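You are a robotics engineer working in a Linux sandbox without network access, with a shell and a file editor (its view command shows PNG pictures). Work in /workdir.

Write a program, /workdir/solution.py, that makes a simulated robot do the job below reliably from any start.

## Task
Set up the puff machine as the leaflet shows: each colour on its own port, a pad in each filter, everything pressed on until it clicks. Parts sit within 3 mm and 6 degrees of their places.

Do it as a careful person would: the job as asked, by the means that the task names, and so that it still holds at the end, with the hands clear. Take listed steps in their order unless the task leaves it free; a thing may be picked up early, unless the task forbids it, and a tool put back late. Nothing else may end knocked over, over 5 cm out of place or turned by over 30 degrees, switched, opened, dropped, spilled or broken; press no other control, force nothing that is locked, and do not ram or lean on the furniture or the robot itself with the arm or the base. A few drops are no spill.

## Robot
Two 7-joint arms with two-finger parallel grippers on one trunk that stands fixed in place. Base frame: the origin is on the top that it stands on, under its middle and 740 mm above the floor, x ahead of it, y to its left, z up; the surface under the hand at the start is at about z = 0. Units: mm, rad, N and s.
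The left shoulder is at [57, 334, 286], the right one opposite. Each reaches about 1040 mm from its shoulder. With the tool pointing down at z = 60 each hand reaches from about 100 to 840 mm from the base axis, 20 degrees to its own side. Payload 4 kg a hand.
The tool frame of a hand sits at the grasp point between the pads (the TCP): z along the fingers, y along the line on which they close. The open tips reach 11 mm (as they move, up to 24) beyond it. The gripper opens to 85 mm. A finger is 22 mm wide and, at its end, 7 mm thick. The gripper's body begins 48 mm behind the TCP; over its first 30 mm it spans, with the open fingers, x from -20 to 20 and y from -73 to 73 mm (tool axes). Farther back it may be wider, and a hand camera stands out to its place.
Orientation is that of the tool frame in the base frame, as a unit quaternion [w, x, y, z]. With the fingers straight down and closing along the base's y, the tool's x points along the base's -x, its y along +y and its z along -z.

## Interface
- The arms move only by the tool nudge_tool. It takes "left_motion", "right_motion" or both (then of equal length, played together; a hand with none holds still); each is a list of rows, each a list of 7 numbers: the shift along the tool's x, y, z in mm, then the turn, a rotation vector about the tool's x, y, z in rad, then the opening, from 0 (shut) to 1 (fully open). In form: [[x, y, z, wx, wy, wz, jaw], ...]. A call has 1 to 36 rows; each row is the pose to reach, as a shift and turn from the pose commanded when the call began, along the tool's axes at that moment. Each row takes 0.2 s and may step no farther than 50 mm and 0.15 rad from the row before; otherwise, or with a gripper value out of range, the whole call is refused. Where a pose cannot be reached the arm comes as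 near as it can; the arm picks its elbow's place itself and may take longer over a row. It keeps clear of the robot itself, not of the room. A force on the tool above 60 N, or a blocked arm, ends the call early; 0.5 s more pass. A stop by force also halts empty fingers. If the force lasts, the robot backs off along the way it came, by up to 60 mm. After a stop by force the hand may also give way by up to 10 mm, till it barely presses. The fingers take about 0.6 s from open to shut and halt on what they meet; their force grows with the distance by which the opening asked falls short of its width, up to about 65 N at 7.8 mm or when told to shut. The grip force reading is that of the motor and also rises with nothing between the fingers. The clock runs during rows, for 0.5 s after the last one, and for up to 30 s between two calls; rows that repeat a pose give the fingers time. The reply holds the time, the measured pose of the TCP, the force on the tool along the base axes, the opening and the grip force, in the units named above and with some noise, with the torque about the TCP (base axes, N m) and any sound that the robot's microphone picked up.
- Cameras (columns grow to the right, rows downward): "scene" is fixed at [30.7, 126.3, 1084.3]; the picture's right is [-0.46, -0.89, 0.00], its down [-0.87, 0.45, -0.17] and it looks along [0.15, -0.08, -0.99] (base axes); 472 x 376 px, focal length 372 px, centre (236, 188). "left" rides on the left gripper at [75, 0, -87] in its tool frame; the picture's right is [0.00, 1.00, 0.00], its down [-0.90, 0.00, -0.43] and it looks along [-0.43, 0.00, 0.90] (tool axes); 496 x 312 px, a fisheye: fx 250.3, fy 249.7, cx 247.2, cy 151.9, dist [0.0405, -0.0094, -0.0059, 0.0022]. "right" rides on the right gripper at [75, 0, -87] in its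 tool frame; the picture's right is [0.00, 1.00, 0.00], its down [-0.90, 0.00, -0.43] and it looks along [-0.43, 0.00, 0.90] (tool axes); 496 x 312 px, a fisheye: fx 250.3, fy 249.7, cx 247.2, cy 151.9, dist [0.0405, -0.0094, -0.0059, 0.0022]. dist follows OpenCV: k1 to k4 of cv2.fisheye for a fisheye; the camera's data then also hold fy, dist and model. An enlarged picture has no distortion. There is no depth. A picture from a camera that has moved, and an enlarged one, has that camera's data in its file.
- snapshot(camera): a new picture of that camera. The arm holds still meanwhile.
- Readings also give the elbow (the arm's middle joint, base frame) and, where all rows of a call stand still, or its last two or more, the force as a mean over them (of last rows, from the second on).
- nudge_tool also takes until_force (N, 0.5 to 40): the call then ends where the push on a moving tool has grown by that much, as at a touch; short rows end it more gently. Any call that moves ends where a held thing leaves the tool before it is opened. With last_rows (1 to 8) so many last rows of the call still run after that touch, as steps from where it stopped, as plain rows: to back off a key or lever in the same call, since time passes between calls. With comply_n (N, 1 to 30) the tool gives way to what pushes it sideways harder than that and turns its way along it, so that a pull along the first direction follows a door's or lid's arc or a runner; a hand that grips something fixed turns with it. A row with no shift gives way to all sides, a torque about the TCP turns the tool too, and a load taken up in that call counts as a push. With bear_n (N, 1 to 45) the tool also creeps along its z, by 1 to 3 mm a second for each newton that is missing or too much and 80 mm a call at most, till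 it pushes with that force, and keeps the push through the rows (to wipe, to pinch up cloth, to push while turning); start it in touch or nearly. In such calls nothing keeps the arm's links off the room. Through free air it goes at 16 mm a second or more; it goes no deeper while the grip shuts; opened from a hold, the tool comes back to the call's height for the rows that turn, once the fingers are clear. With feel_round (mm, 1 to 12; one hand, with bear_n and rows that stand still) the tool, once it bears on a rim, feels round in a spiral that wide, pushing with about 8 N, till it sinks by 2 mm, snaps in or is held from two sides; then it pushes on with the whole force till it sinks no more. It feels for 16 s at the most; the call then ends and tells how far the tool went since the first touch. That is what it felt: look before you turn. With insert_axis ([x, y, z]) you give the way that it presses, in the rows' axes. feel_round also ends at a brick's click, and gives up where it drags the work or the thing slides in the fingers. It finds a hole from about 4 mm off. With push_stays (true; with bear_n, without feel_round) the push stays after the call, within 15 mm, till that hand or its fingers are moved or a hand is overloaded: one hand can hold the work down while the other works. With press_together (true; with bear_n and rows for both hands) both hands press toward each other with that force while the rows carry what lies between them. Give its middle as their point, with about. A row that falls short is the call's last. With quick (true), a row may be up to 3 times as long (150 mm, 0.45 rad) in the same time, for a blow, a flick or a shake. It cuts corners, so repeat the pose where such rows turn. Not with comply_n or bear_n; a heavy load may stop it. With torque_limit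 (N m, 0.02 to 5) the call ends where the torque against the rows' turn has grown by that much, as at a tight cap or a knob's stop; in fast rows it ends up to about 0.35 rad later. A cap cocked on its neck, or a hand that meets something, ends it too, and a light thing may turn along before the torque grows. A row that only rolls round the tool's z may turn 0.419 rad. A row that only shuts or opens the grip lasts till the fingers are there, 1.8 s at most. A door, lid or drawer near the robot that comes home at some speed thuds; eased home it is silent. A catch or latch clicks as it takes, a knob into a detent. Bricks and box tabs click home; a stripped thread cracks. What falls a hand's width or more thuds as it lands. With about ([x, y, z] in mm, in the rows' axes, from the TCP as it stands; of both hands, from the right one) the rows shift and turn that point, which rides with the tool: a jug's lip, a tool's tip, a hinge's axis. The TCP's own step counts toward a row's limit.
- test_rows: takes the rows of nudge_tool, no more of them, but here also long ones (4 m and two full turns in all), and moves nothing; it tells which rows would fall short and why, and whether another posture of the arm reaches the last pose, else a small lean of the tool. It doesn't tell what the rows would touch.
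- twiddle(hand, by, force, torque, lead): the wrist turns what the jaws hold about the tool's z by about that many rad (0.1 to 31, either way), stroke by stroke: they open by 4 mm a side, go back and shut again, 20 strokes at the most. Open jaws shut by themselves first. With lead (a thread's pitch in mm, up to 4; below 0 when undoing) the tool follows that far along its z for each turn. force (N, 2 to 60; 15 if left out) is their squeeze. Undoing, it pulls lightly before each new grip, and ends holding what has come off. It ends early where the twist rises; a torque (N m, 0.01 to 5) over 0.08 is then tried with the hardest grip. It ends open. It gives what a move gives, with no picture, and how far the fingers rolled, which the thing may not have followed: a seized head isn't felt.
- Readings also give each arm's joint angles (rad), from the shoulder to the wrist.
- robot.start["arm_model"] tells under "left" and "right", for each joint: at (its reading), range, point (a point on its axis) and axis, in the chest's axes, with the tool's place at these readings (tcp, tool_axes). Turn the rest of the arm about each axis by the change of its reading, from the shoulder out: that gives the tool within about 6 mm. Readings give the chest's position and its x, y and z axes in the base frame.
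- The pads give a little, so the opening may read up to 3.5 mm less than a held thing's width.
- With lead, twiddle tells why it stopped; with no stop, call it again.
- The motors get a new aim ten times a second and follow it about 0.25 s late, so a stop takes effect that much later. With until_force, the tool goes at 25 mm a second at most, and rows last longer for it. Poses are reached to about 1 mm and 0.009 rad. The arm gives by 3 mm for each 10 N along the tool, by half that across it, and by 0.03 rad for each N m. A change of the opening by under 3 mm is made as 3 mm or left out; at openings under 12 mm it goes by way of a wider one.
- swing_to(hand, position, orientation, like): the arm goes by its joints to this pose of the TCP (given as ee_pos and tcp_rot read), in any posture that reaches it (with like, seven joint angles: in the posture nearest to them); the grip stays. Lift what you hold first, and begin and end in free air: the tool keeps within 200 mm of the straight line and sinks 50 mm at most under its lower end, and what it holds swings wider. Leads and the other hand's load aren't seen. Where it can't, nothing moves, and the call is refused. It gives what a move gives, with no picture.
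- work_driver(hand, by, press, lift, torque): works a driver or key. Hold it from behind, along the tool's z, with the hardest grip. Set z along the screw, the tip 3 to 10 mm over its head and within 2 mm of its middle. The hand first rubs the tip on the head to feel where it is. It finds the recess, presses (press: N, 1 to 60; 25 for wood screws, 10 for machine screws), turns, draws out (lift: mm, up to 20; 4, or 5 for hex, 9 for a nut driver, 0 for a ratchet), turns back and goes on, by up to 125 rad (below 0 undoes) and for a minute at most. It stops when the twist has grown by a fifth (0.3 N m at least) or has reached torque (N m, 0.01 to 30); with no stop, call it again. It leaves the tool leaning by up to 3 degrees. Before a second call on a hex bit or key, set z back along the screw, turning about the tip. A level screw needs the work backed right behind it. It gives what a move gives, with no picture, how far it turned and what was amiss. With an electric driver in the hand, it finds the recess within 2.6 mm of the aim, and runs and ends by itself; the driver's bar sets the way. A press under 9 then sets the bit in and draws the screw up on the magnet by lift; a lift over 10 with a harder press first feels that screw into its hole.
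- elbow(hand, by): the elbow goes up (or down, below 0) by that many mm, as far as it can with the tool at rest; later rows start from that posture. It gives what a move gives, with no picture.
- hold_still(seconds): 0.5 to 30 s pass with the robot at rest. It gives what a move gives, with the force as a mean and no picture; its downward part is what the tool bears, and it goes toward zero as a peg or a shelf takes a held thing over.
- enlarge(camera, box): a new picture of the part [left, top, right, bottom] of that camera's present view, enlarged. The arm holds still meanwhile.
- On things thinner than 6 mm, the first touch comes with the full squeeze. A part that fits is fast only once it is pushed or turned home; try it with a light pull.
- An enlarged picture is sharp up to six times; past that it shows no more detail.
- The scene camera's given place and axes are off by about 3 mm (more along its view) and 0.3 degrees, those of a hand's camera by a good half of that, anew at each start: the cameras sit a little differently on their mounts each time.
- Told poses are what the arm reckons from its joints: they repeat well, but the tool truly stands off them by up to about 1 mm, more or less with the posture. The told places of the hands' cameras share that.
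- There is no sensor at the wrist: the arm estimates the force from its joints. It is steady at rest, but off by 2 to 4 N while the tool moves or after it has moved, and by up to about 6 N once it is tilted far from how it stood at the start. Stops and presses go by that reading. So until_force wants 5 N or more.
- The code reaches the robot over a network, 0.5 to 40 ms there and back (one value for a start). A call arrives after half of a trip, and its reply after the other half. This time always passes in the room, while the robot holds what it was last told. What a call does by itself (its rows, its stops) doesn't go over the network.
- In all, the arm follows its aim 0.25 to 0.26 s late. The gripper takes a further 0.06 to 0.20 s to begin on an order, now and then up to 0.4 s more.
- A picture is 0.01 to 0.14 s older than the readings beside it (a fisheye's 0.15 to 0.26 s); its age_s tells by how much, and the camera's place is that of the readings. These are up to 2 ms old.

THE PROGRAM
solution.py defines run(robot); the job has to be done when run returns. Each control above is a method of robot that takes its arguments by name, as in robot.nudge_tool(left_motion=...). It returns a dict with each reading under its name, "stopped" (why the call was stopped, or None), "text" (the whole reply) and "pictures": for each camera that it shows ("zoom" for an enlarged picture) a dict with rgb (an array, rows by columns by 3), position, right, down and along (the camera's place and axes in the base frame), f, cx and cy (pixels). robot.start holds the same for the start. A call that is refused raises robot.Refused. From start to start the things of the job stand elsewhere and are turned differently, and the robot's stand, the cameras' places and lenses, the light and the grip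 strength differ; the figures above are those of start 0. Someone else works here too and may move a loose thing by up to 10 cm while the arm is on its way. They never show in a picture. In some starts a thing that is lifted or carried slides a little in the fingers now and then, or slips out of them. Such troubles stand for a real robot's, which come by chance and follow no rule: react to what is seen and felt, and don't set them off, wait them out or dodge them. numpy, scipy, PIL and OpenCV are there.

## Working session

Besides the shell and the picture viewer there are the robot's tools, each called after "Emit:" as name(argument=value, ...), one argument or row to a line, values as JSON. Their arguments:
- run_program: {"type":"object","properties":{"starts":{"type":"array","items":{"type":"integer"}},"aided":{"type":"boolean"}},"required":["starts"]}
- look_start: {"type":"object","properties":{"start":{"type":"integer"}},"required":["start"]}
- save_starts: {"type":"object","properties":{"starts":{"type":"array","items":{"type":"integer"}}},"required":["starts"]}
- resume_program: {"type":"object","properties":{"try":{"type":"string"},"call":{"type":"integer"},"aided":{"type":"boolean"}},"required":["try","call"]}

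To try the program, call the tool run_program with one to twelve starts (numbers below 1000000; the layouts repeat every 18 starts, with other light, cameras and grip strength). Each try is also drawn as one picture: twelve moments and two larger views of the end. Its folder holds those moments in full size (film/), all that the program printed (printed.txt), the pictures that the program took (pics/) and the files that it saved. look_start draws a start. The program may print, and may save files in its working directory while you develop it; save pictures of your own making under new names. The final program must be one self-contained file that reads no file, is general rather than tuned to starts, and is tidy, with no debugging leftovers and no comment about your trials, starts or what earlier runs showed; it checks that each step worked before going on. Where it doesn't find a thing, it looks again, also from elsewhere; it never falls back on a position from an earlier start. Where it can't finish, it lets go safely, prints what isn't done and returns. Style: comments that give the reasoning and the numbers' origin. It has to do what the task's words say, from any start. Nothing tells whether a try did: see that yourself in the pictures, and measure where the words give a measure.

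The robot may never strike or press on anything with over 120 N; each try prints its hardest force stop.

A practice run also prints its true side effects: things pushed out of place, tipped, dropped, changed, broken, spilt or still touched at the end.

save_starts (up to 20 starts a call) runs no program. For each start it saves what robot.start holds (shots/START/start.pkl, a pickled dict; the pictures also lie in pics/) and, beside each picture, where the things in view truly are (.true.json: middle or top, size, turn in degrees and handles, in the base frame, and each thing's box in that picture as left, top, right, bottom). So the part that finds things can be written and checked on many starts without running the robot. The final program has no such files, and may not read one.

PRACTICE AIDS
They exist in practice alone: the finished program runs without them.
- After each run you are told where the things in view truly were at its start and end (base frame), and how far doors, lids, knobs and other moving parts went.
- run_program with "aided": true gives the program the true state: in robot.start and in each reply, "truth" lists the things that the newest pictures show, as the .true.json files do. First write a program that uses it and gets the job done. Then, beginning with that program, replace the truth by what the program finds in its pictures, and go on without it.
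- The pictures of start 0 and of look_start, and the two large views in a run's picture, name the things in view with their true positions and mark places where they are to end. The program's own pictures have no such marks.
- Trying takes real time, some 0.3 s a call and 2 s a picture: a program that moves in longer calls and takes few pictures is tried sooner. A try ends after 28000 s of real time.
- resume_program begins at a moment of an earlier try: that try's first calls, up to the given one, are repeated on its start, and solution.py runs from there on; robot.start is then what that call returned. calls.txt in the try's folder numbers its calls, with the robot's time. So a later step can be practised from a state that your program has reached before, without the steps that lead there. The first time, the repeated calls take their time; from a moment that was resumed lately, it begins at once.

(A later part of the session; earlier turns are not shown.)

View /workdir/dev/scenes0.png

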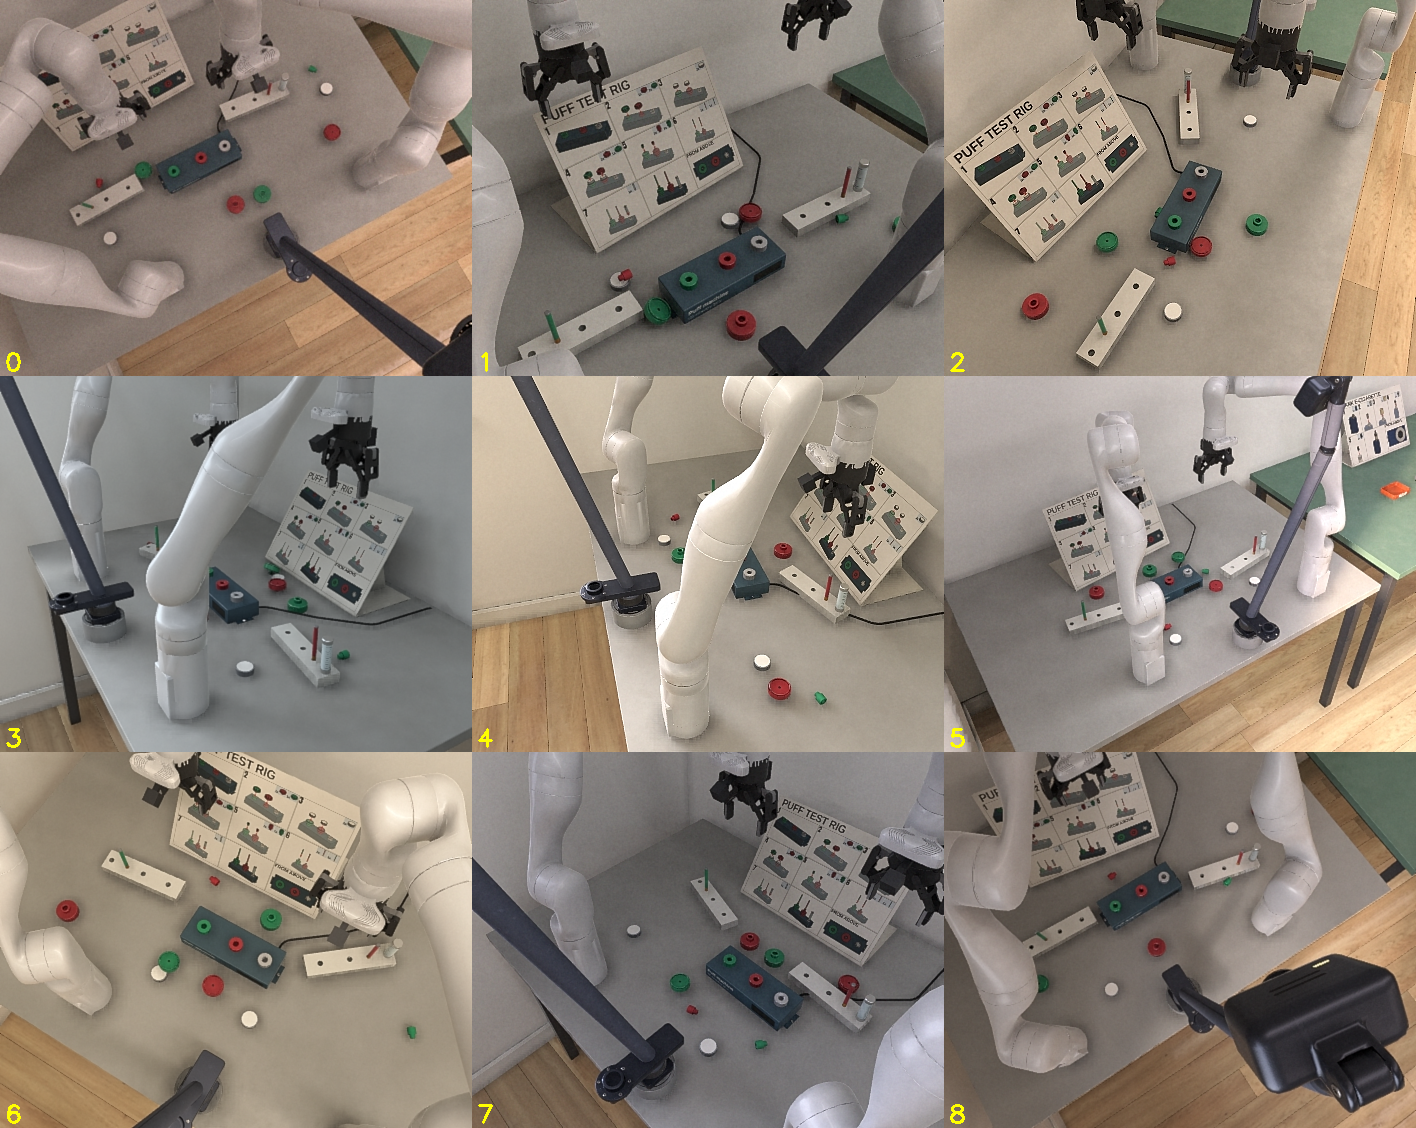

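View /workdir/dev/scenes1.png

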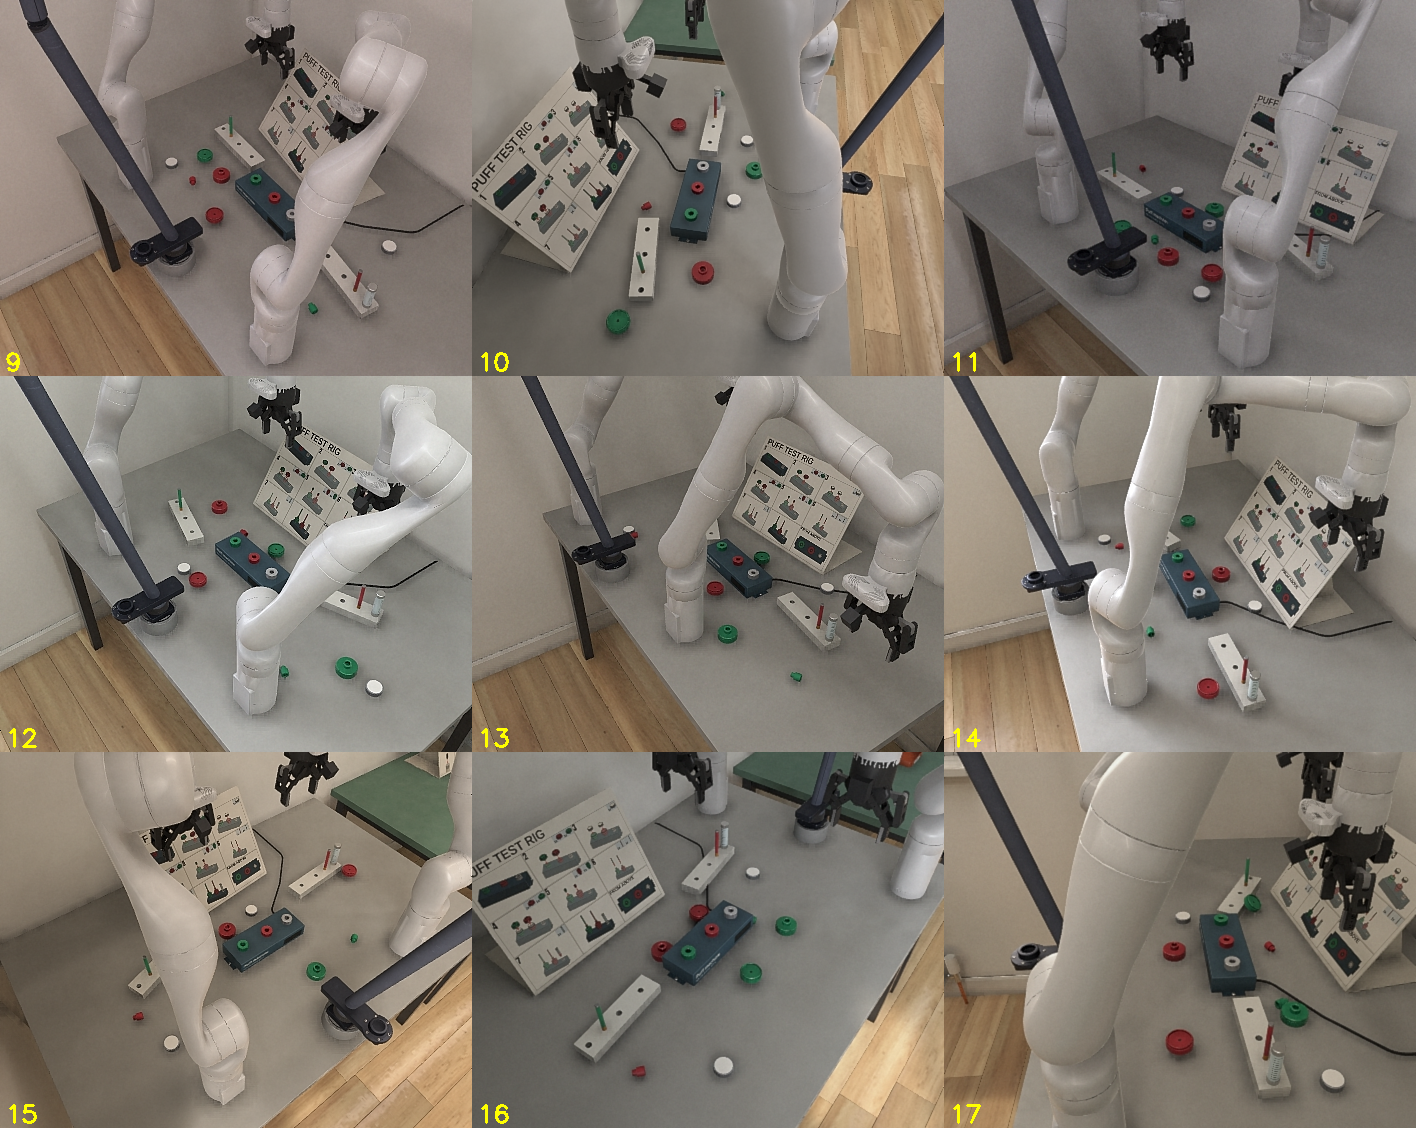

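```bash
cd /workdir; cat > solution.py <<'E'
import numpy as np
def run(robot):
    print([m for m in dir(robot) if not m.startswith('_')])
    for box in ([0,55,205,260],[20,110,100,190],[65,90,145,170],[110,60,190,140],[30,150,110,220],[80,120,160,190],[125,95,205,165],[60,185,140,255],[100,155,180,225],[130,130,210,200],[195,155,295,275],[200,60,280,150]):
        r=robot.enlarge(camera='scene',box=box)
        z=r['pictures']['zoom']
        print({k:(v if k!='rgb' else v.shape) for k,v in z.items()})
    print(r['text'])
    print(r.keys())
E
```

```text
(no output)
```

Emit:
run_program(
  starts=[2],
  aided=true,
)

```text
start 2: the program ran to its end; ended at 0 s after 12 calls; force stops 0; side effects: none; picture: runs/002_start2/film.png
truly, at the start (base frame, mm): filter pad middle [810.0, 112.0, 7.0], turned 59.0 degrees; filter pad middle [196.0, 82.0, 7.0], turned 126.0 degrees; green filter cup middle [722.0, -94.0, 15.0], turned 15.0 degrees; green filter cover middle [532.0, 208.0, 15.0], turned -65.0 degrees; green seal middle [596.0, -22.0, 9.0], turned 82.0 degrees; green e-cigarette middle [910.0, 7.0, 56.0], turned 174.0 degrees; red filter cup middle [646.0, 109.0, 15.0], turned 165.0 degrees; red filter cover middle [916.0, -159.0, 15.0], turned 156.0 degrees; red seal middle [706.0, 56.0, 9.0], turned 43.0 degrees; red e-cigarette middle [209.0, -109.0, 56.0], turned -155.0 degrees; flow tube middle [168.0, -128.0, 58.0], turned -155.0 degrees; puff machine leaflet middle [602.0, -278.0, 133.0], turned 169.0 degrees; parts block middle [249.0, -90.0, 12.0], turned -155.0 degrees
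truly, at the end (base frame, mm): filter pad middle [810.0, 112.0, 7.0], turned 59.0 degrees; filter pad middle [196.0, 82.0, 7.0], turned 126.0 degrees; green filter cup middle [722.0, -94.0, 15.0], turned 15.0 degrees; green filter cover middle [532.0, 208.0, 15.0], turned -65.0 degrees; green seal middle [596.0, -22.0, 9.0], turned 82.0 degrees; green e-cigarette middle [910.0, 7.0, 56.0], turned 174.0 degrees; red filter cup middle [646.0, 109.0, 15.0], turned 165.0 degrees; red filter cover middle [916.0, -159.0, 15.0], turned 156.0 degrees; red seal middle [706.0, 56.0, 9.0], turned 43.0 degrees; red e-cigarette middle [209.0, -109.0, 56.0], turned -155.0 degrees; flow tube middle [168.0, -128.0, 58.0], turned -155.0 degrees; puff machine leaflet middle [602.0, -278.0, 133.0], turned 169.0 degrees; parts block middle [249.0, -90.0, 12.0], turned -155.0 degrees
60.6, 'age_s': 0.083, 'rgb': (376, 472, 3)}
{'position': array([1125.9,  267.8,  889.7]), 'right': array([-0.4015,  0.9159,  0.    ]), 'down': array([ 0.7259,  0.3182, -0.6097]), 'along': array([-0.5584, -0.2448, -0.7926]), 'f': 2048.4, 'cx': 640.2, 'cy': 601.6, 'age_s': 0.103, 'rgb': (376, 472, 3)}
{'position': array([1125.9,  267.8,  889.7]), 'right': array([-0.4015,  0.9159,  0.    ]), 'down': array([ 0.7259,  0.3182, -0.6097]), 'along': array([-0.5584, -0.2448, -0.7926]), 'f': 2341.0, 'cx': 1127.7, 'cy': 204.1, 'age_s': 0.056, 'rgb': (376, 472, 3)}
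{'position': array([1125.9,  267.8,  889.7]), 'right': array([-0.4015,  0.9159,  0.    ]), 'down': array([ 0.7259,  0.3182, -0.6097]), 'along': array([-0.5584, -0.2448, -0.7926]), 'f': 2341.0, 'cx': 859.1, 'cy': 365.3, 'age_s': 0.076, 'rgb': (376, 472, 3)}
{'position': array([1125.9,  267.8,  889.7]), 'right': array([-0.4015,  0.9159,  0.    ]), 'down': array([ 0.7259,  0.3182, -0.6097]), 'along': array([-0.5584, -0.2448, -0.7926]), 'f': 2341.0, 'cx': 617.4, 'cy': 499.5, 'age_s': 0.096, 'rgb': (376, 472, 3)}
{'position': array([1125.9,  267.8,  889.7]), 'right': array([-0.4015,  0.9159,  0.    ]), 'down': array([ 0.7259,  0.3182, -0.6097]), 'along': array([-0.5584, -0.2448, -0.7926]), 'f': 2341.0, 'cx': 966.5, 'cy': 16.1, 'age_s': 0.06, 'rgb': (376, 472, 3)}
{'position': array([1125.9,  267.8,  889.7]), 'right': array([-0.4015,  0.9159,  0.    ]), 'down': array([ 0.7259,  0.3182, -0.6097]), 'along': array([-0.5584, -0.2448, -0.7926]), 'f': 2341.0, 'cx': 751.7, 'cy': 177.3, 'age_s': 0.07, 'rgb': (376, 472, 3)}
{'position': array([1125.9,  267.8,  889.7]), 'right': array([-0.4015,  0.9159,  0.    ]), 'down': array([ 0.7259,  0.3182, -0.6097]), 'along': array([-0.5584, -0.2448, -0.7926]), 'f': 2341.0, 'cx': 590.5, 'cy': 311.5, 'age_s': 0.09, 'rgb': (376, 472, 3)}
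{'position': array([1125.9,  267.8,  889.7]), 'right': array([-0.4015,  0.9159,  0.    ]), 'down': array([ 0.7259,  0.3182, -0.6097]), 'along': array([-0.5584, -0.2448, -0.7926]), 'f': 1365.6, 'cx': 207.8, 'cy': 103.4, 'age_s': 0.11, 'rgb': (376, 472, 3)}
{'position': array([1125.9,  267.8,  889.7]), 'right': array([-0.4015,  0.9159,  0.    ]), 'down': array([ 0.7259,  0.3182, -0.6097]), 'along': array([-0.5584, -0.2448, -0.7926]), 'f': 1820.8, 'cx': 219.3, 'cy': 534.8, 'age_s': 0.063, 'rgb': (376, 472, 3)}
4.18 times; it has an f, cx and cy of its own
dict_keys(['stopped', 'text', '4.18 times; it has an f, cx and cy of its own', 'truth', 'pictures'])
```

```bash
cd /workdir; ls runs/002_start2 runs/002_start2/pics; head -c 600 runs/002_start2/printed.txt; cat runs/002_start2/calls.txt; cat > dev/m.py <<'E'
import sys,cv2,numpy as np
# montage: out cols scale files...
out=sys.argv[1]; cols=int(sys.argv[2]); sc=float(sys.argv[3]); fs=sys.argv[4:]
ims=[]
for f in fs:
    im=cv2.imread(f); im=cv2.resize(im,None,fx=sc,fy=sc,interpolation=cv2.INTER_CUBIC if sc>1 else cv2.INTER_AREA)
    cv2.putText(im,'/'.join(f.split('/')[-3::2])[-28:],(3,12),0,0.4,(0,255,255),1); ims.append(im)
H=max(i.shape[0] for i in ims); W=max(i.shape[1] for i in ims)
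rows=(len(ims)+cols-1)//cols
M=np.zeros((rows*H,cols*W,3),np.uint8)
for k,i in enumerate(ims): M[k//cols*H:k//cols*H+i.shape[0],k%cols*W:k%cols*W+i.shape[1]]=i
cv2.imwrite(out,M)
E
python3 dev/m.py dev/a.png 3 1 $(ls runs/002_start2/pics/*zoom*.png)
```

```text
runs/002_start2:
calls.txt
film
film.png
pics
printed.txt
solution.py

runs/002_start2/pics:
000_left.json
000_left.png
000_right.json
000_right.png
000_scene.json
000_scene.png
001_zoom.json
001_zoom.png
002_zoom.json
002_zoom.png
003_zoom.json
003_zoom.png
004_zoom.json
004_zoom.png
005_zoom.json
005_zoom.png
006_zoom.json
006_zoom.png
007_zoom.json
007_zoom.png
008_zoom.json
008_zoom.png
009_zoom.json
009_zoom.png
010_zoom.json
010_zoom.png
011_zoom.json
011_zoom.png
012_zoom.json
012_zoom.png
['Refused', 'start']
{'position': array([1125.9,  267.8,  889.7]), 'right': array([-0.4015,  0.9159,  0.    ]), 'down': array([ 0.7259,  0.3182, -0.6097]), 'along': array([-0.5584, -0.2448, -0.7926]), 'f': 799.4, 'cx': 432.9, 'cy': 243.9, 'age_s': 0.109, 'rgb': (376, 472, 3)}
{'position': array([1125.9,  267.8,  889.7]), 'right': array([-0.4015,  0.9159,  0.    ]), 'down': array([ 0.7259,  0.3182, -0.6097]), 'along': array([-0.5584, -0.2448, -0.7926]), 'f': 2048.4, 'cx': 1063.2, 'cy': 366.6, 'age_s': 0.063, 'rgb': (376, 472, 3)}
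{'position': array([1125.9,  267.8,  889.7]), 'right': array([-0.1 0.0 s enlarge
2 0.0 s enlarge
3 0.1 s enlarge
4 0.1 s enlarge
5 0.1 s enlarge
6 0.1 s enlarge
7 0.1 s enlarge
8 0.2 s enlarge
9 0.2 s enlarge
10 0.2 s enlarge
11 0.2 s enlarge
12 0.2 s enlarge
```

View /workdir/dev/a.png

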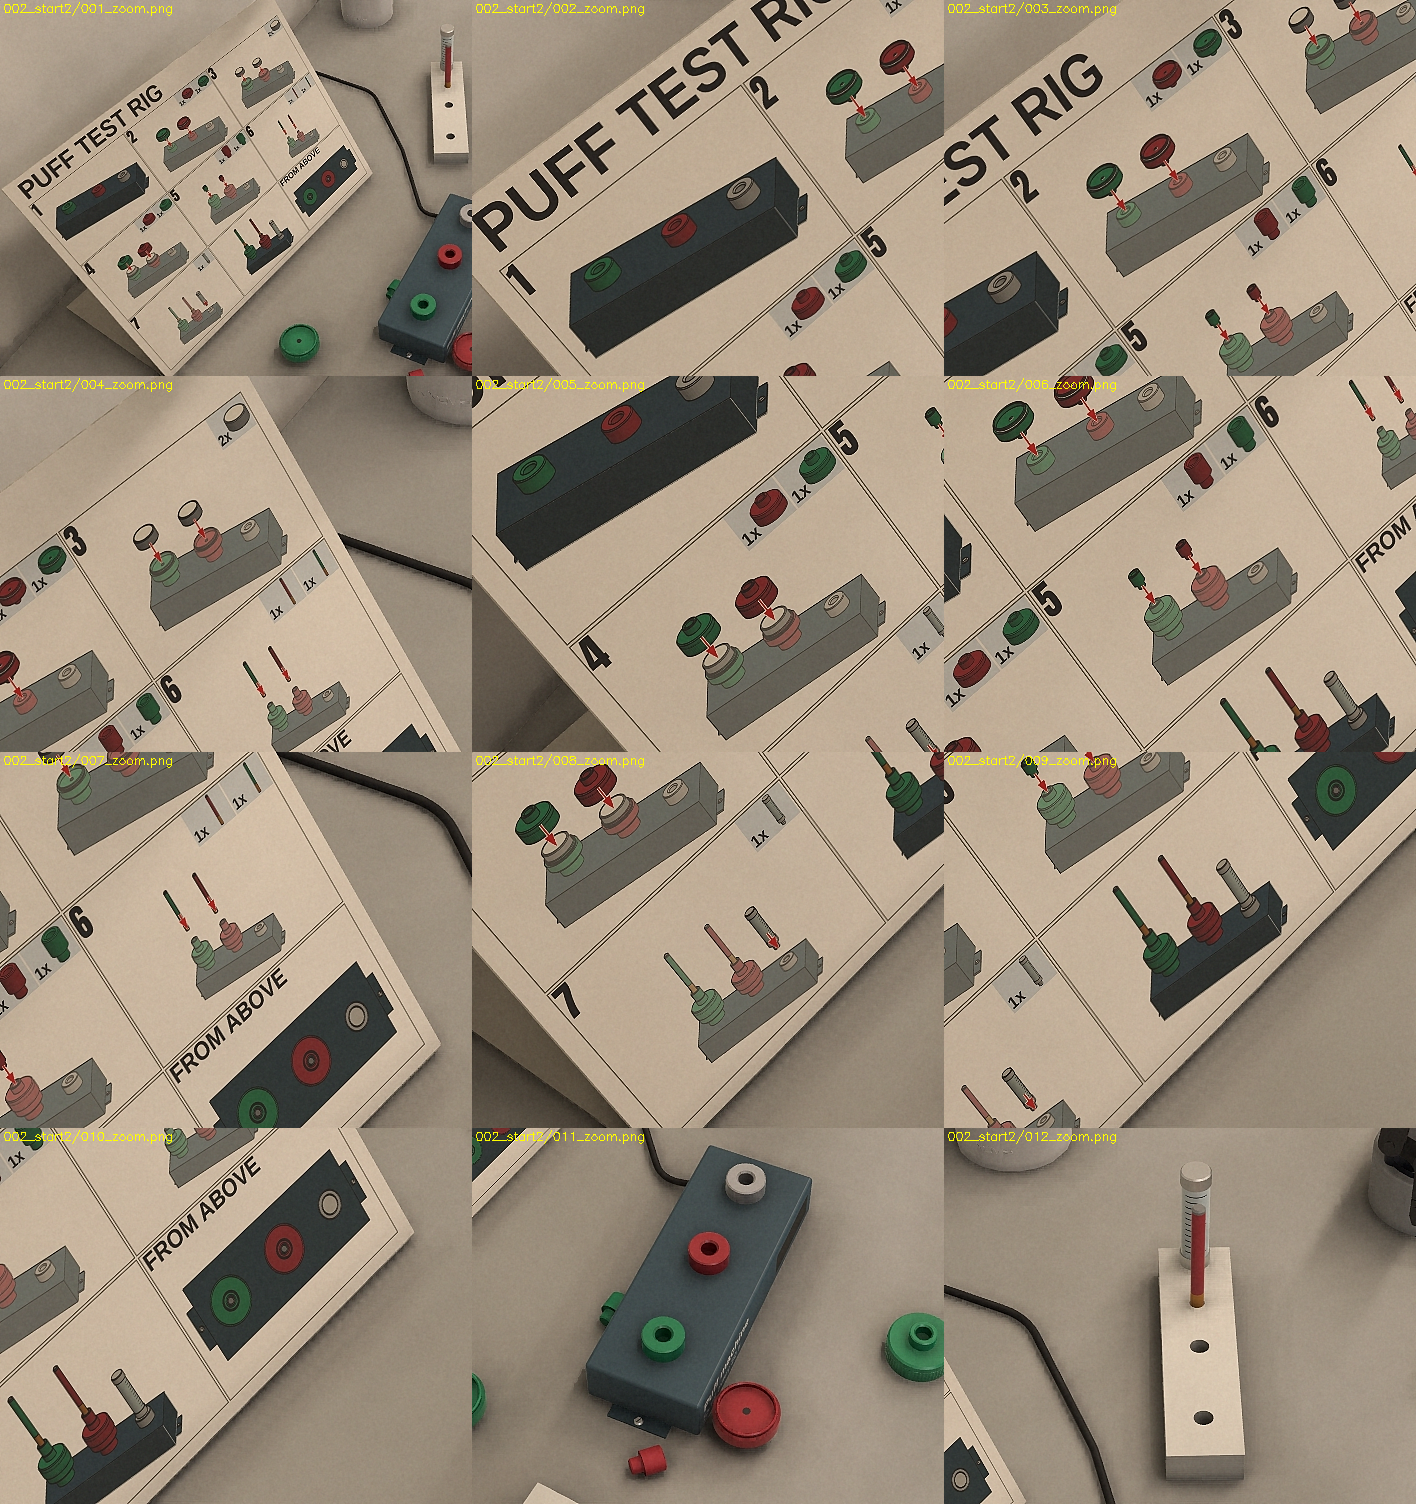

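```bash
cd /workdir; cat > dev/base0.py <<'E'
import numpy as np, pickle, time
from scipy.spatial.transform import Rotation as Rot
def q2R(q): return Rot.from_quat([q[1],q[2],q[3],q[0]]).as_matrix()
def R2q(R):
    x,y,z,w=Rot.from_matrix(R).as_quat(); return [float(w),float(x),float(y),float(z)]
DOWN=np.diag([-1.,1,-1])
def Rz(a): return Rot.from_rotvec([0,0,a]).as_matrix()
def Ry(a): return Rot.from_rotvec([0,a,0]).as_matrix()
def Rx(a): return Rot.from_rotvec([a,0,0]).as_matrix()
class B:
    def __init__(s,robot):
        s.r=robot; s.st=dict(robot.start); s.jaw={'left':1.,'right':1.}; s.log=[]
    def up(s,r):
        s.st.update(r); s.last=r; return r
    def pose(s,h): return np.array(s.st[h+'_ee_pos']),q2R(s.st[h+'_tcp_rot'])
    def move(s,h,p,R=None,jaw=None,step=45,hold=0,**kw):
        if jaw is not None: s.jaw[h]=jaw
        for it in range(3):
            p0,R0=s.pose(h)
            if R is None: R=R0
            d=R0.T@(np.array(p)-p0); w=Rot.from_matrix(R0.T@R).as_rotvec()
            n=int(max(1,np.ceil(np.linalg.norm(d)/step),np.ceil(np.linalg.norm(w)/0.14)))
            m=min(n,36-hold)
            rows=[[*map(float,d*k/n),*map(float,w*k/n),s.jaw[h]] for k in range(1,m+1)]
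            rows+=[rows[-1]]*hold
            r=s.up(s.r.nudge_tool(**{h+'_motion':rows},**kw))
            if m==n or r['stopped']: break
        if r['stopped']: print('STOP',r['stopped'])
        return r
    def snap(s,h): return s.r.snapshot(camera=h)['pictures'][h]
    def zoom(s,h,box): return s.r.enlarge(camera=h,box=[int(b) for b in box])['pictures']['zoom']
def proj(c,P):
    d=np.asarray(P,float)-c['position']; x,y,z=d@c['right'],d@c['down'],d@c['along']
    if 'dist' in c:
        r=np.hypot(x,y); t=np.arctan2(r,z); k=c['dist']; td=t*(1+k[0]*t**2+k[1]*t**4+k[2]*t**6+k[3]*t**8)
        s=td/np.maximum(r,1e-9); return np.stack([c['cx']+c['f']*x*s,c['cy']+c['fy']*y*s],-1)
    return np.stack([c['cx']+c['f']*x/z,c['cy']+c.get('fy',c['f'])*y/z],-1)
E
cat dev/base0.py > solution.py; cat >> solution.py <<'E'
def run(robot):
    b=B(robot)
    print(robot.start['truth'])
    t=time.time()
    r=b.move('right',[300,-150,200],DOWN)
    print(time.time()-t, r['text'], r.keys(), r['pictures'].keys())
    t=time.time()
    r=b.move('right',[300,-150,150],DOWN)
    print(time.time()-t)
    print(robot.test_rows(right_motion=[[0,0,100,0,0,0,1],[-900,0,100,0,0,0,1]]))
    print(robot.test_rows(right_motion=[[0,0,100,0,0,0,1],[0,0,100,0,0,1.5,1],[0,0,100,0,0,3.0,1]]))
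    T={t['name']:np.array(t['centre']) for t in robot.start['truth']}
    out=[]
    def look(h,P,yaw,pitch,dist,half=40):
        # camera looks at P from dist; pitch = tool lean
        R=Rz(yaw)@Ry(pitch)@DOWN
        al=np.array([-0.4317,0,0.902])
        p=P-R@(np.array([75,0,-87])+al*dist)
        print('look',P,p)
        b.move(h,[p[0],p[1],max(p[2],180)],R)
        b.move(h,p,R)
        c=b.snap(h); u=proj(c,P)
        z=b.zoom(h,[u[0]-half*1.6,u[1]-half,u[0]+half*1.6,u[1]+half]); out.append((P,c,z))
        b.move(h,[p[0],p[1],max(p[2],180)],R)
    for n in ['red filter cup','green seal']:
        look('right',T[n],0,0,170)
        look('right',T[n],0,-0.6,190)
    look('right',np.array([345,-349,7.]),0,0,170)
    look('right',np.array([345,-349,7.]),0,-0.6,190)
    pickle.dump(out,open('out.pkl','wb'))
E
```

```text
(no output)
```

Emit:
run_program(
  starts=[0],
  aided=true,
)

```text
start 0: the program ran to its end; ended at 28 s after 34 calls; force stops 0; side effects: none; picture: runs/003_start0/film.png
truly, at the start (base frame, mm): filter pad middle [234.0, 426.0, 7.0], turned 8.0 degrees; filter pad middle [345.0, -349.0, 7.0], turned 5.0 degrees; green filter cup middle [369.0, 257.0, 15.0], turned 35.0 degrees; green filter cover middle [146.0, -19.0, 15.0], turned -99.0 degrees; green seal middle [419.0, -344.0, 10.0], turned 125.0 degrees; green e-cigarette middle [336.0, 433.0, 56.0], turned -87.0 degrees; red filter cup middle [214.0, -291.0, 15.0], turned 24.0 degrees; red filter cover middle [155.0, 64.0, 15.0], turned -119.0 degrees; red seal middle [396.0, 390.0, 9.0], turned -121.0 degrees; red e-cigarette middle [407.0, -179.0, 56.0], turned -94.0 degrees; flow tube middle [404.0, -223.0, 58.0], turned -94.0 degrees;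 puff machine leaflet middle [631.0, 219.0, 133.0], turned -86.0 degrees; parts block middle [410.0, -134.0, 12.0], turned -94.0 degrees; parts block middle [338.0, 388.0, 12.0], turned -87.0 degrees
truly, at the end (base frame, mm): filter pad middle [234.0, 426.0, 7.0], turned 8.0 degrees; filter pad middle [345.0, -349.0, 7.0], turned 5.0 degrees; green filter cup middle [369.0, 257.0, 15.0], turned 35.0 degrees; green filter cover middle [146.0, -19.0, 15.0], turned -99.0 degrees; green seal middle [419.0, -344.0, 10.0], turned 125.0 degrees; green e-cigarette middle [336.0, 433.0, 56.0], turned -87.0 degrees; red filter cup middle [214.0, -291.0, 15.0], turned 24.0 degrees; red filter cover middle [155.0, 64.0, 15.0], turned -119.0 degrees; red seal middle [396.0, 390.0, 9.0], turned -121.0 degrees; red e-cigarette middle [407.0, -179.0, 56.0], turned -94.0 degrees; flow tube middle [404.0, -223.0, 58.0], turned -94.0 degrees; parts block middle [410.0, -134.0, 12.0], turned -94.0 degrees; puff machine leaflet middle [631.0, 219.0, 133.0], turned -86.0 degrees; parts block middle [338.0, 388.0, 12.0], turned -87.0 degrees
 -87.0, 'tilt': 0, 'foot_top_z': [0.0, 24.0]}], 'pictures': {}}
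{'stopped': None, 'text': 'every row is in reach', 'every row is in reach': '', 'truth': [{'name': 'filter pad', 'centre': [234.0, 426.0, 7.0], 'size': [39.0, 39.0, 14.0], 'yaw': 8.0, 'tilt': 0, 'foot_top_z': [0.0, 14.0]}, {'name': 'filter pad', 'centre': [345.0, -349.0, 7.0], 'size': [39.0, 39.0, 14.0], 'yaw': 5.0, 'tilt': 0, 'foot_top_z': [0.0, 14.0]}, {'name': 'green filter cup', 'centre': [369.0, 257.0, 15.0], 'size': [49.0, 49.0, 29.0], 'yaw': 35.0, 'tilt': 0, 'foot_top_z': [0.0, 29.0]}, {'name': 'green filter cover', 'centre': [146.0, -19.0, 15.0], 'size': [52.0, 52.0, 29.0], 'yaw': -99.0, 'tilt': 0, 'foot_top_z': [0.0, 29.0]}, {'name': 'green seal', 'centre': [419.0, -344.0, 10.0], 'size': [19.0, 19.0, 25.0], 'yaw': 125.0, 'tilt': 90, 'foot_top_z': [-4.0, 23.0]}, {'name': 'green e-cigarette', 'centre': [336.0, 433.0, 56.0], 'size': [9.0, 9.0, 104.0], 'yaw': -87.0, 'tilt': 0, 'foot_top_z': [4.0, 108.0]}, {'name': 'red filter cup', 'centre': [214.0, -291.0, 15.0], 'size': [49.0, 49.0, 29.0], 'yaw': 24.0, 'tilt': 0, 'foot_top_z': [0.0, 29.0]}, {'name': 'red filter cover', 'centre': [155.0, 64.0, 15.0], 'size': [52.0, 52.0, 29.0], 'yaw': -119.0, 'tilt': 0, 'foot_top_z': [0.0, 29.0]}, {'name': 'red seal', 'centre': [396.0, 390.0, 9.0], 'size': [19.0, 19.0, 25.0], 'yaw': -121.0, 'tilt': 90, 'foot_top_z': [-3.0, 22.0]}, {'name': 'red e-cigarette', 'centre': [407.0, -179.0, 56.0], 'size': [9.0, 9.0, 104.0], 'yaw': -94.0, 'tilt': 0, 'foot_top_z': [4.0, 108.0]}, {'name': 'flow tube', 'centre': [404.0, -223.0, 58.0], 'size': [22.0, 22.0, 92.0], 'yaw': -94.0, 'tilt': 0, 'foot_top_z': [12.0, 104.0]}, {'name': 'parts block', 'centre': [410.0, -134.0, 12.0], 'size': [210.0, 52.0, 24.0], 'yaw': -94.0, 'tilt': 0, 'foot_top_z': [0.0, 24.0]}, {'name': 'puff machine leaflet', 'centre':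 [631.0, 219.0, 133.0], 'size': [420.0, 193.0, 265.0], 'yaw': -86.0, 'tilt': 0, 'foot_top_z': [0.0, 265.0]}, {'name': 'parts block', 'centre': [338.0, 388.0, 12.0], 'size': [210.0, 52.0, 24.0], 'yaw': -87.0, 'tilt': 0, 'foot_top_z': [0.0, 24.0]}], 'pictures': {}}
look [ 214. -291.   15.] [ 215.611 -291.      81.34 ]
look [ 214. -291.   15.] [ 160.55913607 -291.           80.6763351 ]
look [ 419. -344.   10.] [ 420.611 -344.      76.34 ]
look [ 419. -344.   10.] [ 365.55913607 -344.           75.6763351 ]
look [ 345. -349.    7.] [ 346.611 -349.      73.34 ]
look [ 345. -349.    7.] [ 291.55913607 -349.           72.6763351 ]
```

```bash
cd /workdir; ls runs/003_start0 runs/003_start0/pics; cut -c1-420 runs/003_start0/printed.txt | tail -n +2; cat runs/003_start0/calls.txt | head; python3 dev/m.py dev/a.png 3 1 $(ls runs/003_start0/pics/*right*.png | tail -6) $(ls runs/003_start0/pics/*zoom*.png)
```

```text
runs/003_start0:
calls.txt
film
film.png
out.pkl
pics
printed.txt
solution.py

runs/003_start0/pics:
000_left.json
000_left.png
000_right.json
000_right.png
000_scene.json
000_scene.png
008_right.json
008_right.png
009_zoom.json
009_zoom.png
013_right.json
013_right.png
014_zoom.json
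014_zoom.png
019_right.json
019_right.png
020_zoom.json
020_zoom.png
025_right.json
025_right.png
026_zoom.json
026_zoom.png
030_right.json
030_right.png
031_zoom.json
031_zoom.png
036_right.json
036_right.png
037_zoom.json
037_zoom.png
1.2817590236663818 clock: 1.4
left_ee_pos: [402.8, 221.5, 280.4]
left_tcp_rot: [0.0, -0.001, 1.0, 0.0]
left_force: [0.1, -0.1, 0.1]
left_torque: [0.02, 0.04, -0.01]
left_finger_gap: 85.1
left_grip_force: 0.1
left_joint angles: [-0.665, 0.536, -1.466, 1.749, 0.545, 1.365, 2.234]
left_elbow: [218.0, 468.0, 651.0]
right_ee_pos: [299.9, -150.5, 200.0]
right_tcp_rot: [0.001, 0.0, 1.0, 0.001]
right_force: [0.8, 0.4, -0.5]
right_torque: [0.03, 0.09, 0.33]
right_finger_gap: 85.1
right_grip_force: 0.2
right_joint angles: [0.461, 0.131, -0.195, 2.108, 0.031, 0.904, 2.466]
right_elbow: [110.1, -310.9, 703.0]
right joints allow a turn about the tool's z of: [5.585, -0.698]
chest position: [-0.0, -0.0, 285.8]
chest axes: [[1.0, 0.0, 0.0], [0.0, 1.0, 0.0], [0.0, 0.0, 1.0]] dict_keys(['stopped', 'text', 'clock', 'left_ee_pos', 'left_tcp_rot', 'left_force', 'left_torque', 'left_finger_gap', 'left_grip_force', 'left_joint angles', 'left_elbow', 'right_ee_pos', 'right_tcp_rot', 'right_force', 'right_torque', 'right_finger_gap', 'right_grip_force', 'right_joint angles', 'right_elbow', "right joints allow a turn about the tool's
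1.0349559783935547
{'stopped': None, 'text': 'right hand would fall short: row 2 (row 2: joint 4 at its end (1 is at the shoulder); short by 430.0 mm and 0.0 rad; no clear posture reaches the last pose from here)', 'right hand would fall short': 'row 2 (row 2: joint 4 at its end (1 is at the shoulder); short by 430.0 mm and 0.0 rad; no clear posture reaches the last pose from here)', 'truth': [{'name': 'filter pad', 'centre': [234.0, 4
{'stopped': None, 'text': 'every row is in reach', 'every row is in reach': '', 'truth': [{'name': 'filter pad', 'centre': [234.0, 426.0, 7.0], 'size': [39.0, 39.0, 14.0], 'yaw': 8.0, 'tilt': 0, 'foot_top_z': [0.0, 14.0]}, {'name': 'filter pad', 'centre': [345.0, -349.0, 7.0], 'size': [39.0, 39.0, 14.0], 'yaw': 5.0, 'tilt': 0, 'foot_top_z': [0.0, 14.0]}, {'name': 'green filter cup', 'centre': [369.0, 257.0, 15.0], 's
look [ 214. -291.   15.] [ 215.611 -291.      81.34 ]
look [ 214. -291.   15.] [ 160.55913607 -291.           80.6763351 ]
look [ 419. -344.   10.] [ 420.611 -344.      76.34 ]
look [ 419. -344.   10.] [ 365.55913607 -344.           75.6763351 ]
look [ 345. -349.    7.] [ 346.611 -349.      73.34 ]
look [ 345. -349.    7.] [ 291.55913607 -349.           72.6763351 ]
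1 1.4 s nudge_tool
2 2.3 s nudge_tool
3 2.4 s test_rows
4 2.4 s test_rows
5 4.5 s nudge_tool
6 5.6 s nudge_tool
7 5.7 s snapshot
8 5.7 s enlarge
9 6.6 s nudge_tool
10 8.1 s nudge_tool
```

View /workdir/dev/a.png

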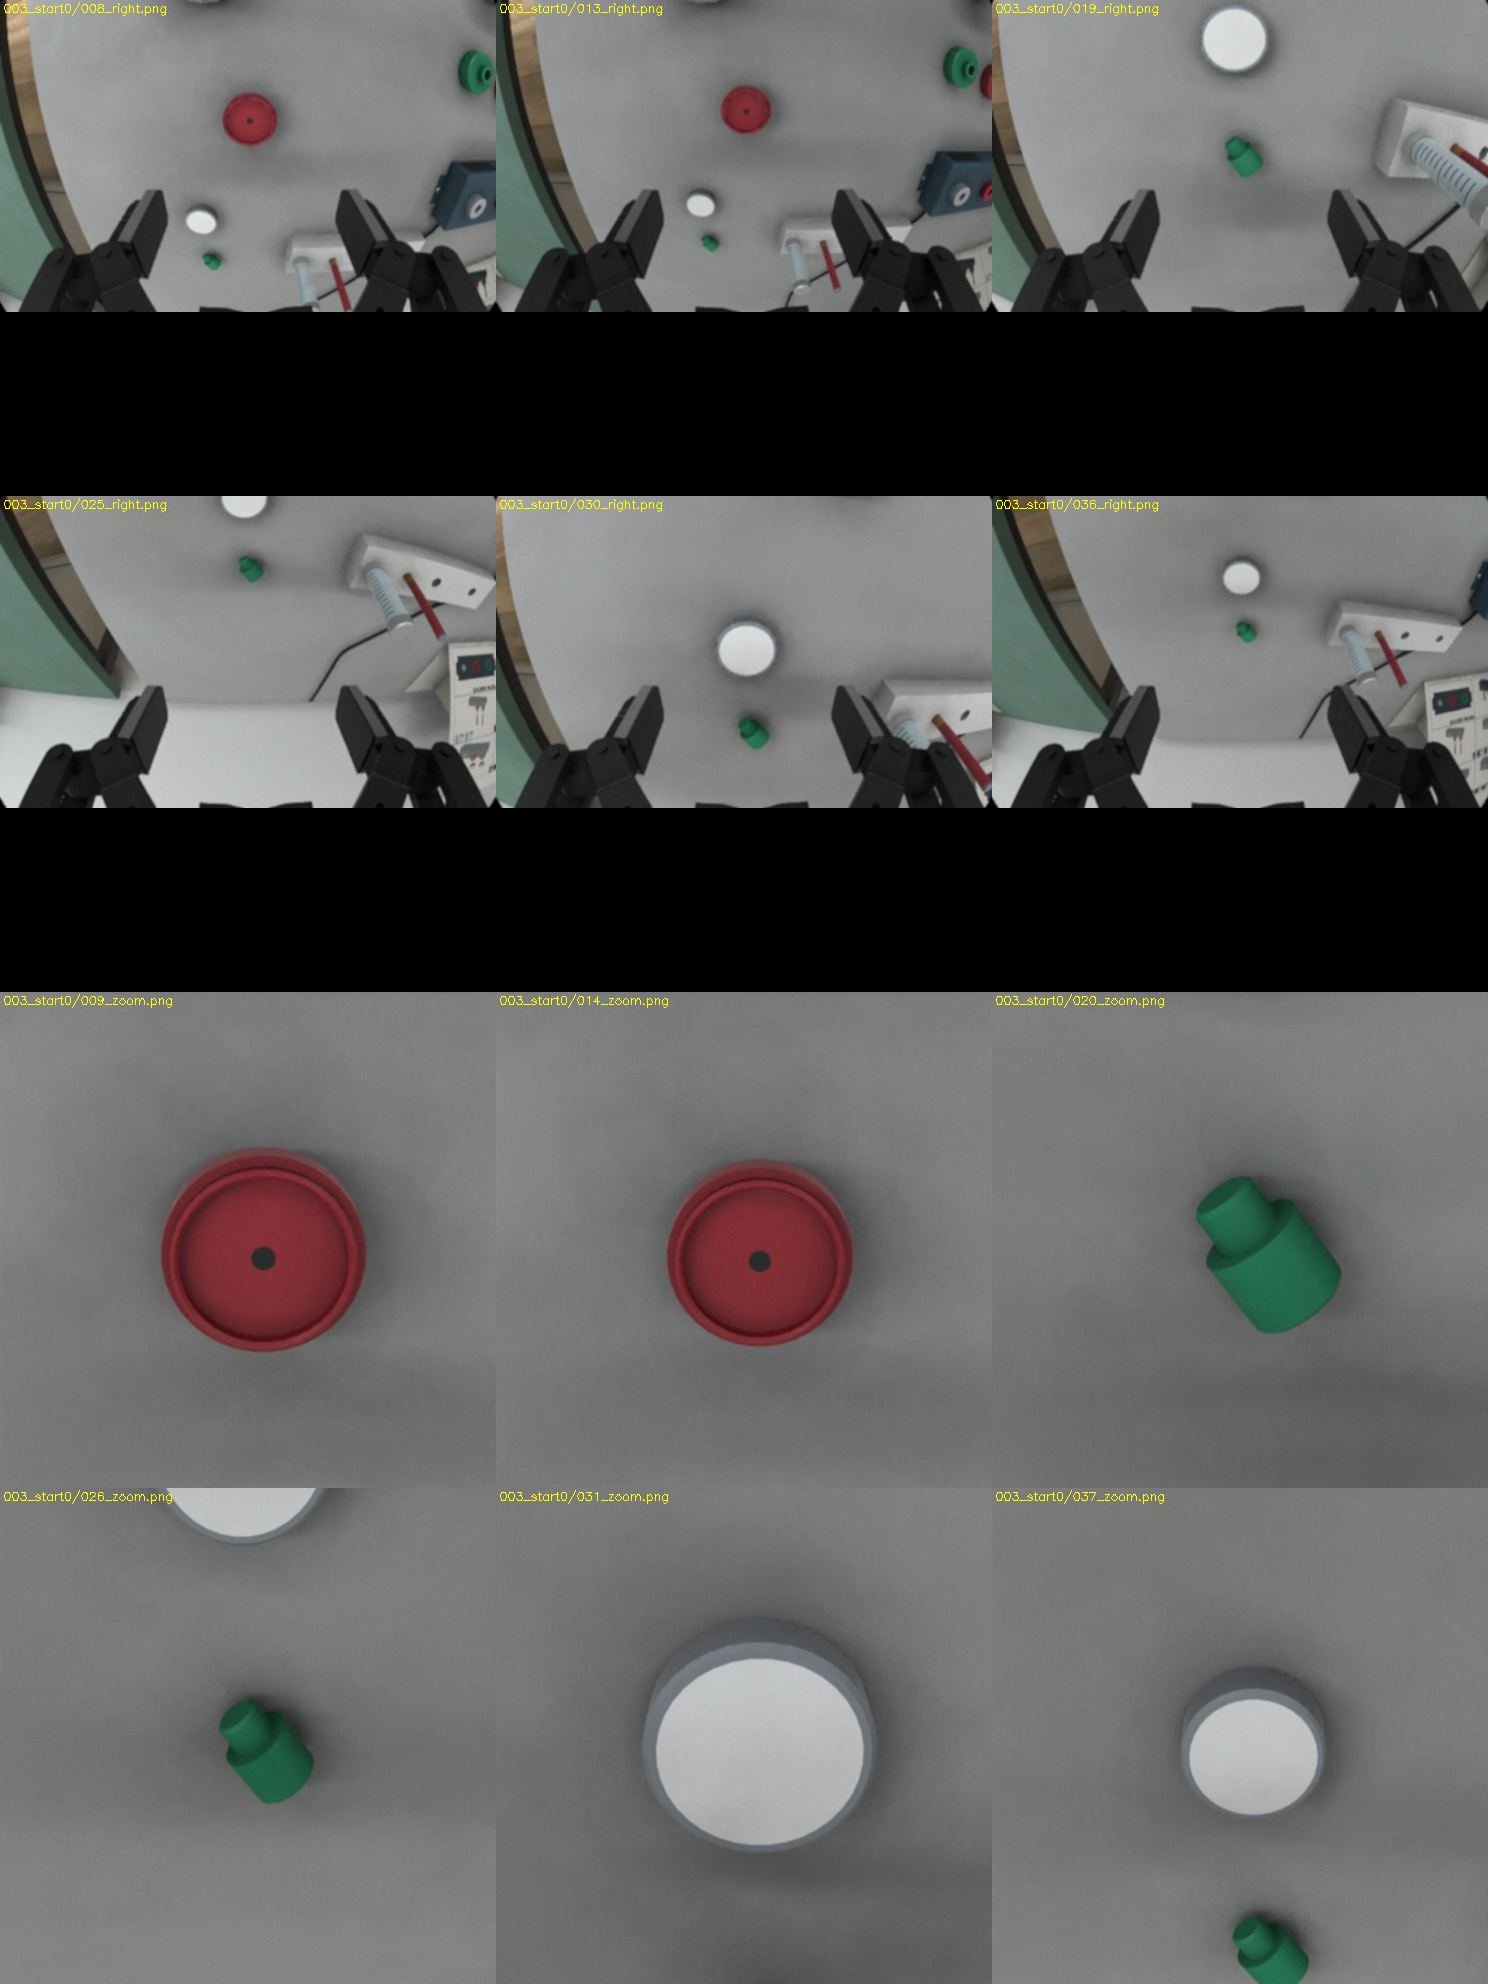

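```bash
cd /workdir; cat >> dev/base0.py <<'E'
def look(b,h,P,yaw,pitch,dist,half=40,safe=200):
    R=Rz(yaw)@Ry(pitch)@DOWN
    al=np.array([-0.4317,0,0.902]); P=np.array(P,float)
    p=P-R@(np.array([75,0,-87])+al*dist)
    b.move(h,[p[0],p[1],max(p[2],safe)],R)
    b.move(h,p,R)
    print('look',P,p.round(),'err',(b.pose(h)[0]-p).round(1),b.st[h+'_joint angles'])
    c=b.snap(h); u=proj(c,P)
    z=b.zoom(h,[u[0]-half,u[1]-half,u[0]+half,u[1]+half])
    st={k:v for k,v in b.st.items() if k.startswith(h)}
    b.move(h,[p[0],p[1],max(p[2],safe)],R)
    return (P,c,z,st)
E
cat dev/base0.py > solution.py; cat >> solution.py <<'E'
def run(robot):
    b=B(robot); out=[]
    b.move('left',[300,560,330],DOWN)
    # machine
    out.append(look(b,'right',[325,100,50],0,0,260,half=130))
    out.append(look(b,'right',[325,100,50],1.2,0,260,half=130))
    out.append(look(b,'right',[325,100,50],2.6,0,260,half=130))
    out.append(look(b,'right',[325,100,50],0.9,-0.7,260,half=130))
    out.append(look(b,'right',[155,64,15],1.8,0,190,half=45))
    out.append(look(b,'right',[146,-19,15],1.9,-0.8,200,half=45))
    out.append(look(b,'right',[214,-291,15],3.3,-0.8,200,half=45))
    out.append(look(b,'right',[404,-200,60],1.7,-0.6,260,half=70,safe=220))
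    out.append(look(b,'right',[410,-134,24],0.0,0,300,half=110,safe=220))
    pickle.dump(out,open('out.pkl','wb'))
    b.move('right',[400,0,250],Rz(0)@DOWN)
    b.move('left',[400,260,250],Rz(-1.57)@Ry(-1.1)@DOWN)
    o=[]
    def side():
        c=b.snap('left'); p,R=b.pose('right'); u=proj(c,p+R@[0,0,-90])
        z=b.zoom('left',[u[0]-130,u[1]-130,u[0]+130,u[1]+130]); o.append((c,z,p,R,b.st['right_finger_gap']))
    side()
    b.move('right',[400,0,250],Rz(1.57)@DOWN); side()
    b.move('right',[400,0,250],Rz(1.57)@DOWN,jaw=0.3,hold=5); side()
    pickle.dump(o,open('grip.pkl','wb'))
E
```

```text
(no output)
```

Emit:
run_program(
  starts=[0],
)

```text
start 0: the program crashed; ended at 19 s after 20 calls; force stops 0; side effects: none; picture: runs/004_start0/film.png
truly, at the start (base frame, mm): filter pad middle [234.0, 426.0, 7.0], turned 8.0 degrees; filter pad middle [345.0, -349.0, 7.0], turned 5.0 degrees; green filter cup middle [369.0, 257.0, 15.0], turned 35.0 degrees; green filter cover middle [146.0, -19.0, 15.0], turned -99.0 degrees; green seal middle [419.0, -344.0, 10.0], turned 125.0 degrees; green e-cigarette middle [336.0, 433.0, 56.0], turned -87.0 degrees; red filter cup middle [214.0, -291.0, 15.0], turned 24.0 degrees; red filter cover middle [155.0, 64.0, 15.0], turned -119.0 degrees; red seal middle [396.0, 390.0, 9.0], turned -121.0 degrees; red e-cigarette middle [407.0, -179.0, 56.0], turned -94.0 degrees; flow tube middle [404.0, -223.0, 58.0], turned -94.0 degrees; puff machine leaflet middle [631.0, 219.0, 133.0], turned -86.0 degrees; parts block middle [410.0, -134.0, 12.0], turned -94.0 degrees; parts block middle [338.0, 388.0, 12.0], turned -87.0 degrees
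truly, at the end (base frame, mm): filter pad middle [234.0, 426.0, 7.0], turned 8.0 degrees; filter pad middle [345.0, -349.0, 7.0], turned 5.0 degrees; green filter cup middle [369.0, 257.0, 15.0], turned 35.0 degrees; green filter cover middle [146.0, -19.0, 15.0], turned -99.0 degrees; green seal middle [419.0, -344.0, 10.0], turned 125.0 degrees; green e-cigarette middle [336.0, 433.0, 56.0], turned -87.0 degrees; red filter cup middle [214.0, -291.0, 15.0], turned 24.0 degrees; red filter cover middle [155.0, 64.0, 15.0], turned -119.0 degrees; red seal middle [396.0, 390.0, 9.0], turned -121.0 degrees; red e-cigarette middle [407.0, -179.0, 56.0], turned -94.0 degrees; flow tube middle [404.0, -223.0, 58.0], turned -94.0 degrees; parts block middle [410.0, -134.0, 12.0], turned -94.0 degrees; parts block middle [338.0, 388.0, 12.0], turned -87.0 degrees; puff machine leaflet middle [631.0, 219.0, 133.0], turned -86.0 degrees
look [325. 100.  50.] [288. 100. 198.] err [ 0.   0.6 -0.2] [0.911, 0.538, -0.267, 1.524, 0.152, 1.101, 1.93]
look [325. 100.  50.] [312.  65. 198.] err [ 0.3 -0.3  0.6] [0.592, 0.567, -0.644, 1.58, 0.365, 1.121, 3.025]
look [325. 100.  50.] [357.  81. 198.] err [-23.9  -7.8   2. ] [0.403, 1.405, -2.039, 1.51, 1.421, 2.039, 3.065]
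look [325. 100.  50.] [248.   3. 139.] err [ 0.4  0.8 48.8] [0.12, 0.567, -1.51, 2.532, 1.805, 0.909, 1.082]
Traceback (most recent call last):
  File "solution.py", line 57, in run
    out.append(look(b,'right',[325,100,50],0.9,-0.7,260,half=130))
               ~~~~^^^^^^^^^^^^^^^^^^^^^^^^^^^^^^^^^^^^^^^^^^^^^^
  File "solution.py", line 46, in look
    z=b.zoom(h,[u[0]-half,u[1]-half,u[0]+half,u[1]+half])
  File "solution.py", line 31, in zoom
    def zoom(s,h,box): return s.r.enlarge(camera=h,box=[int(b) for b in box])['pictures']['zoom']
                              ~~~~~~~~~~~^^^^^^^^^^^^^^^^^^^^^^^^^^^^^^^^^^^^
Refused: -17 is not a number from 0 to 312
```

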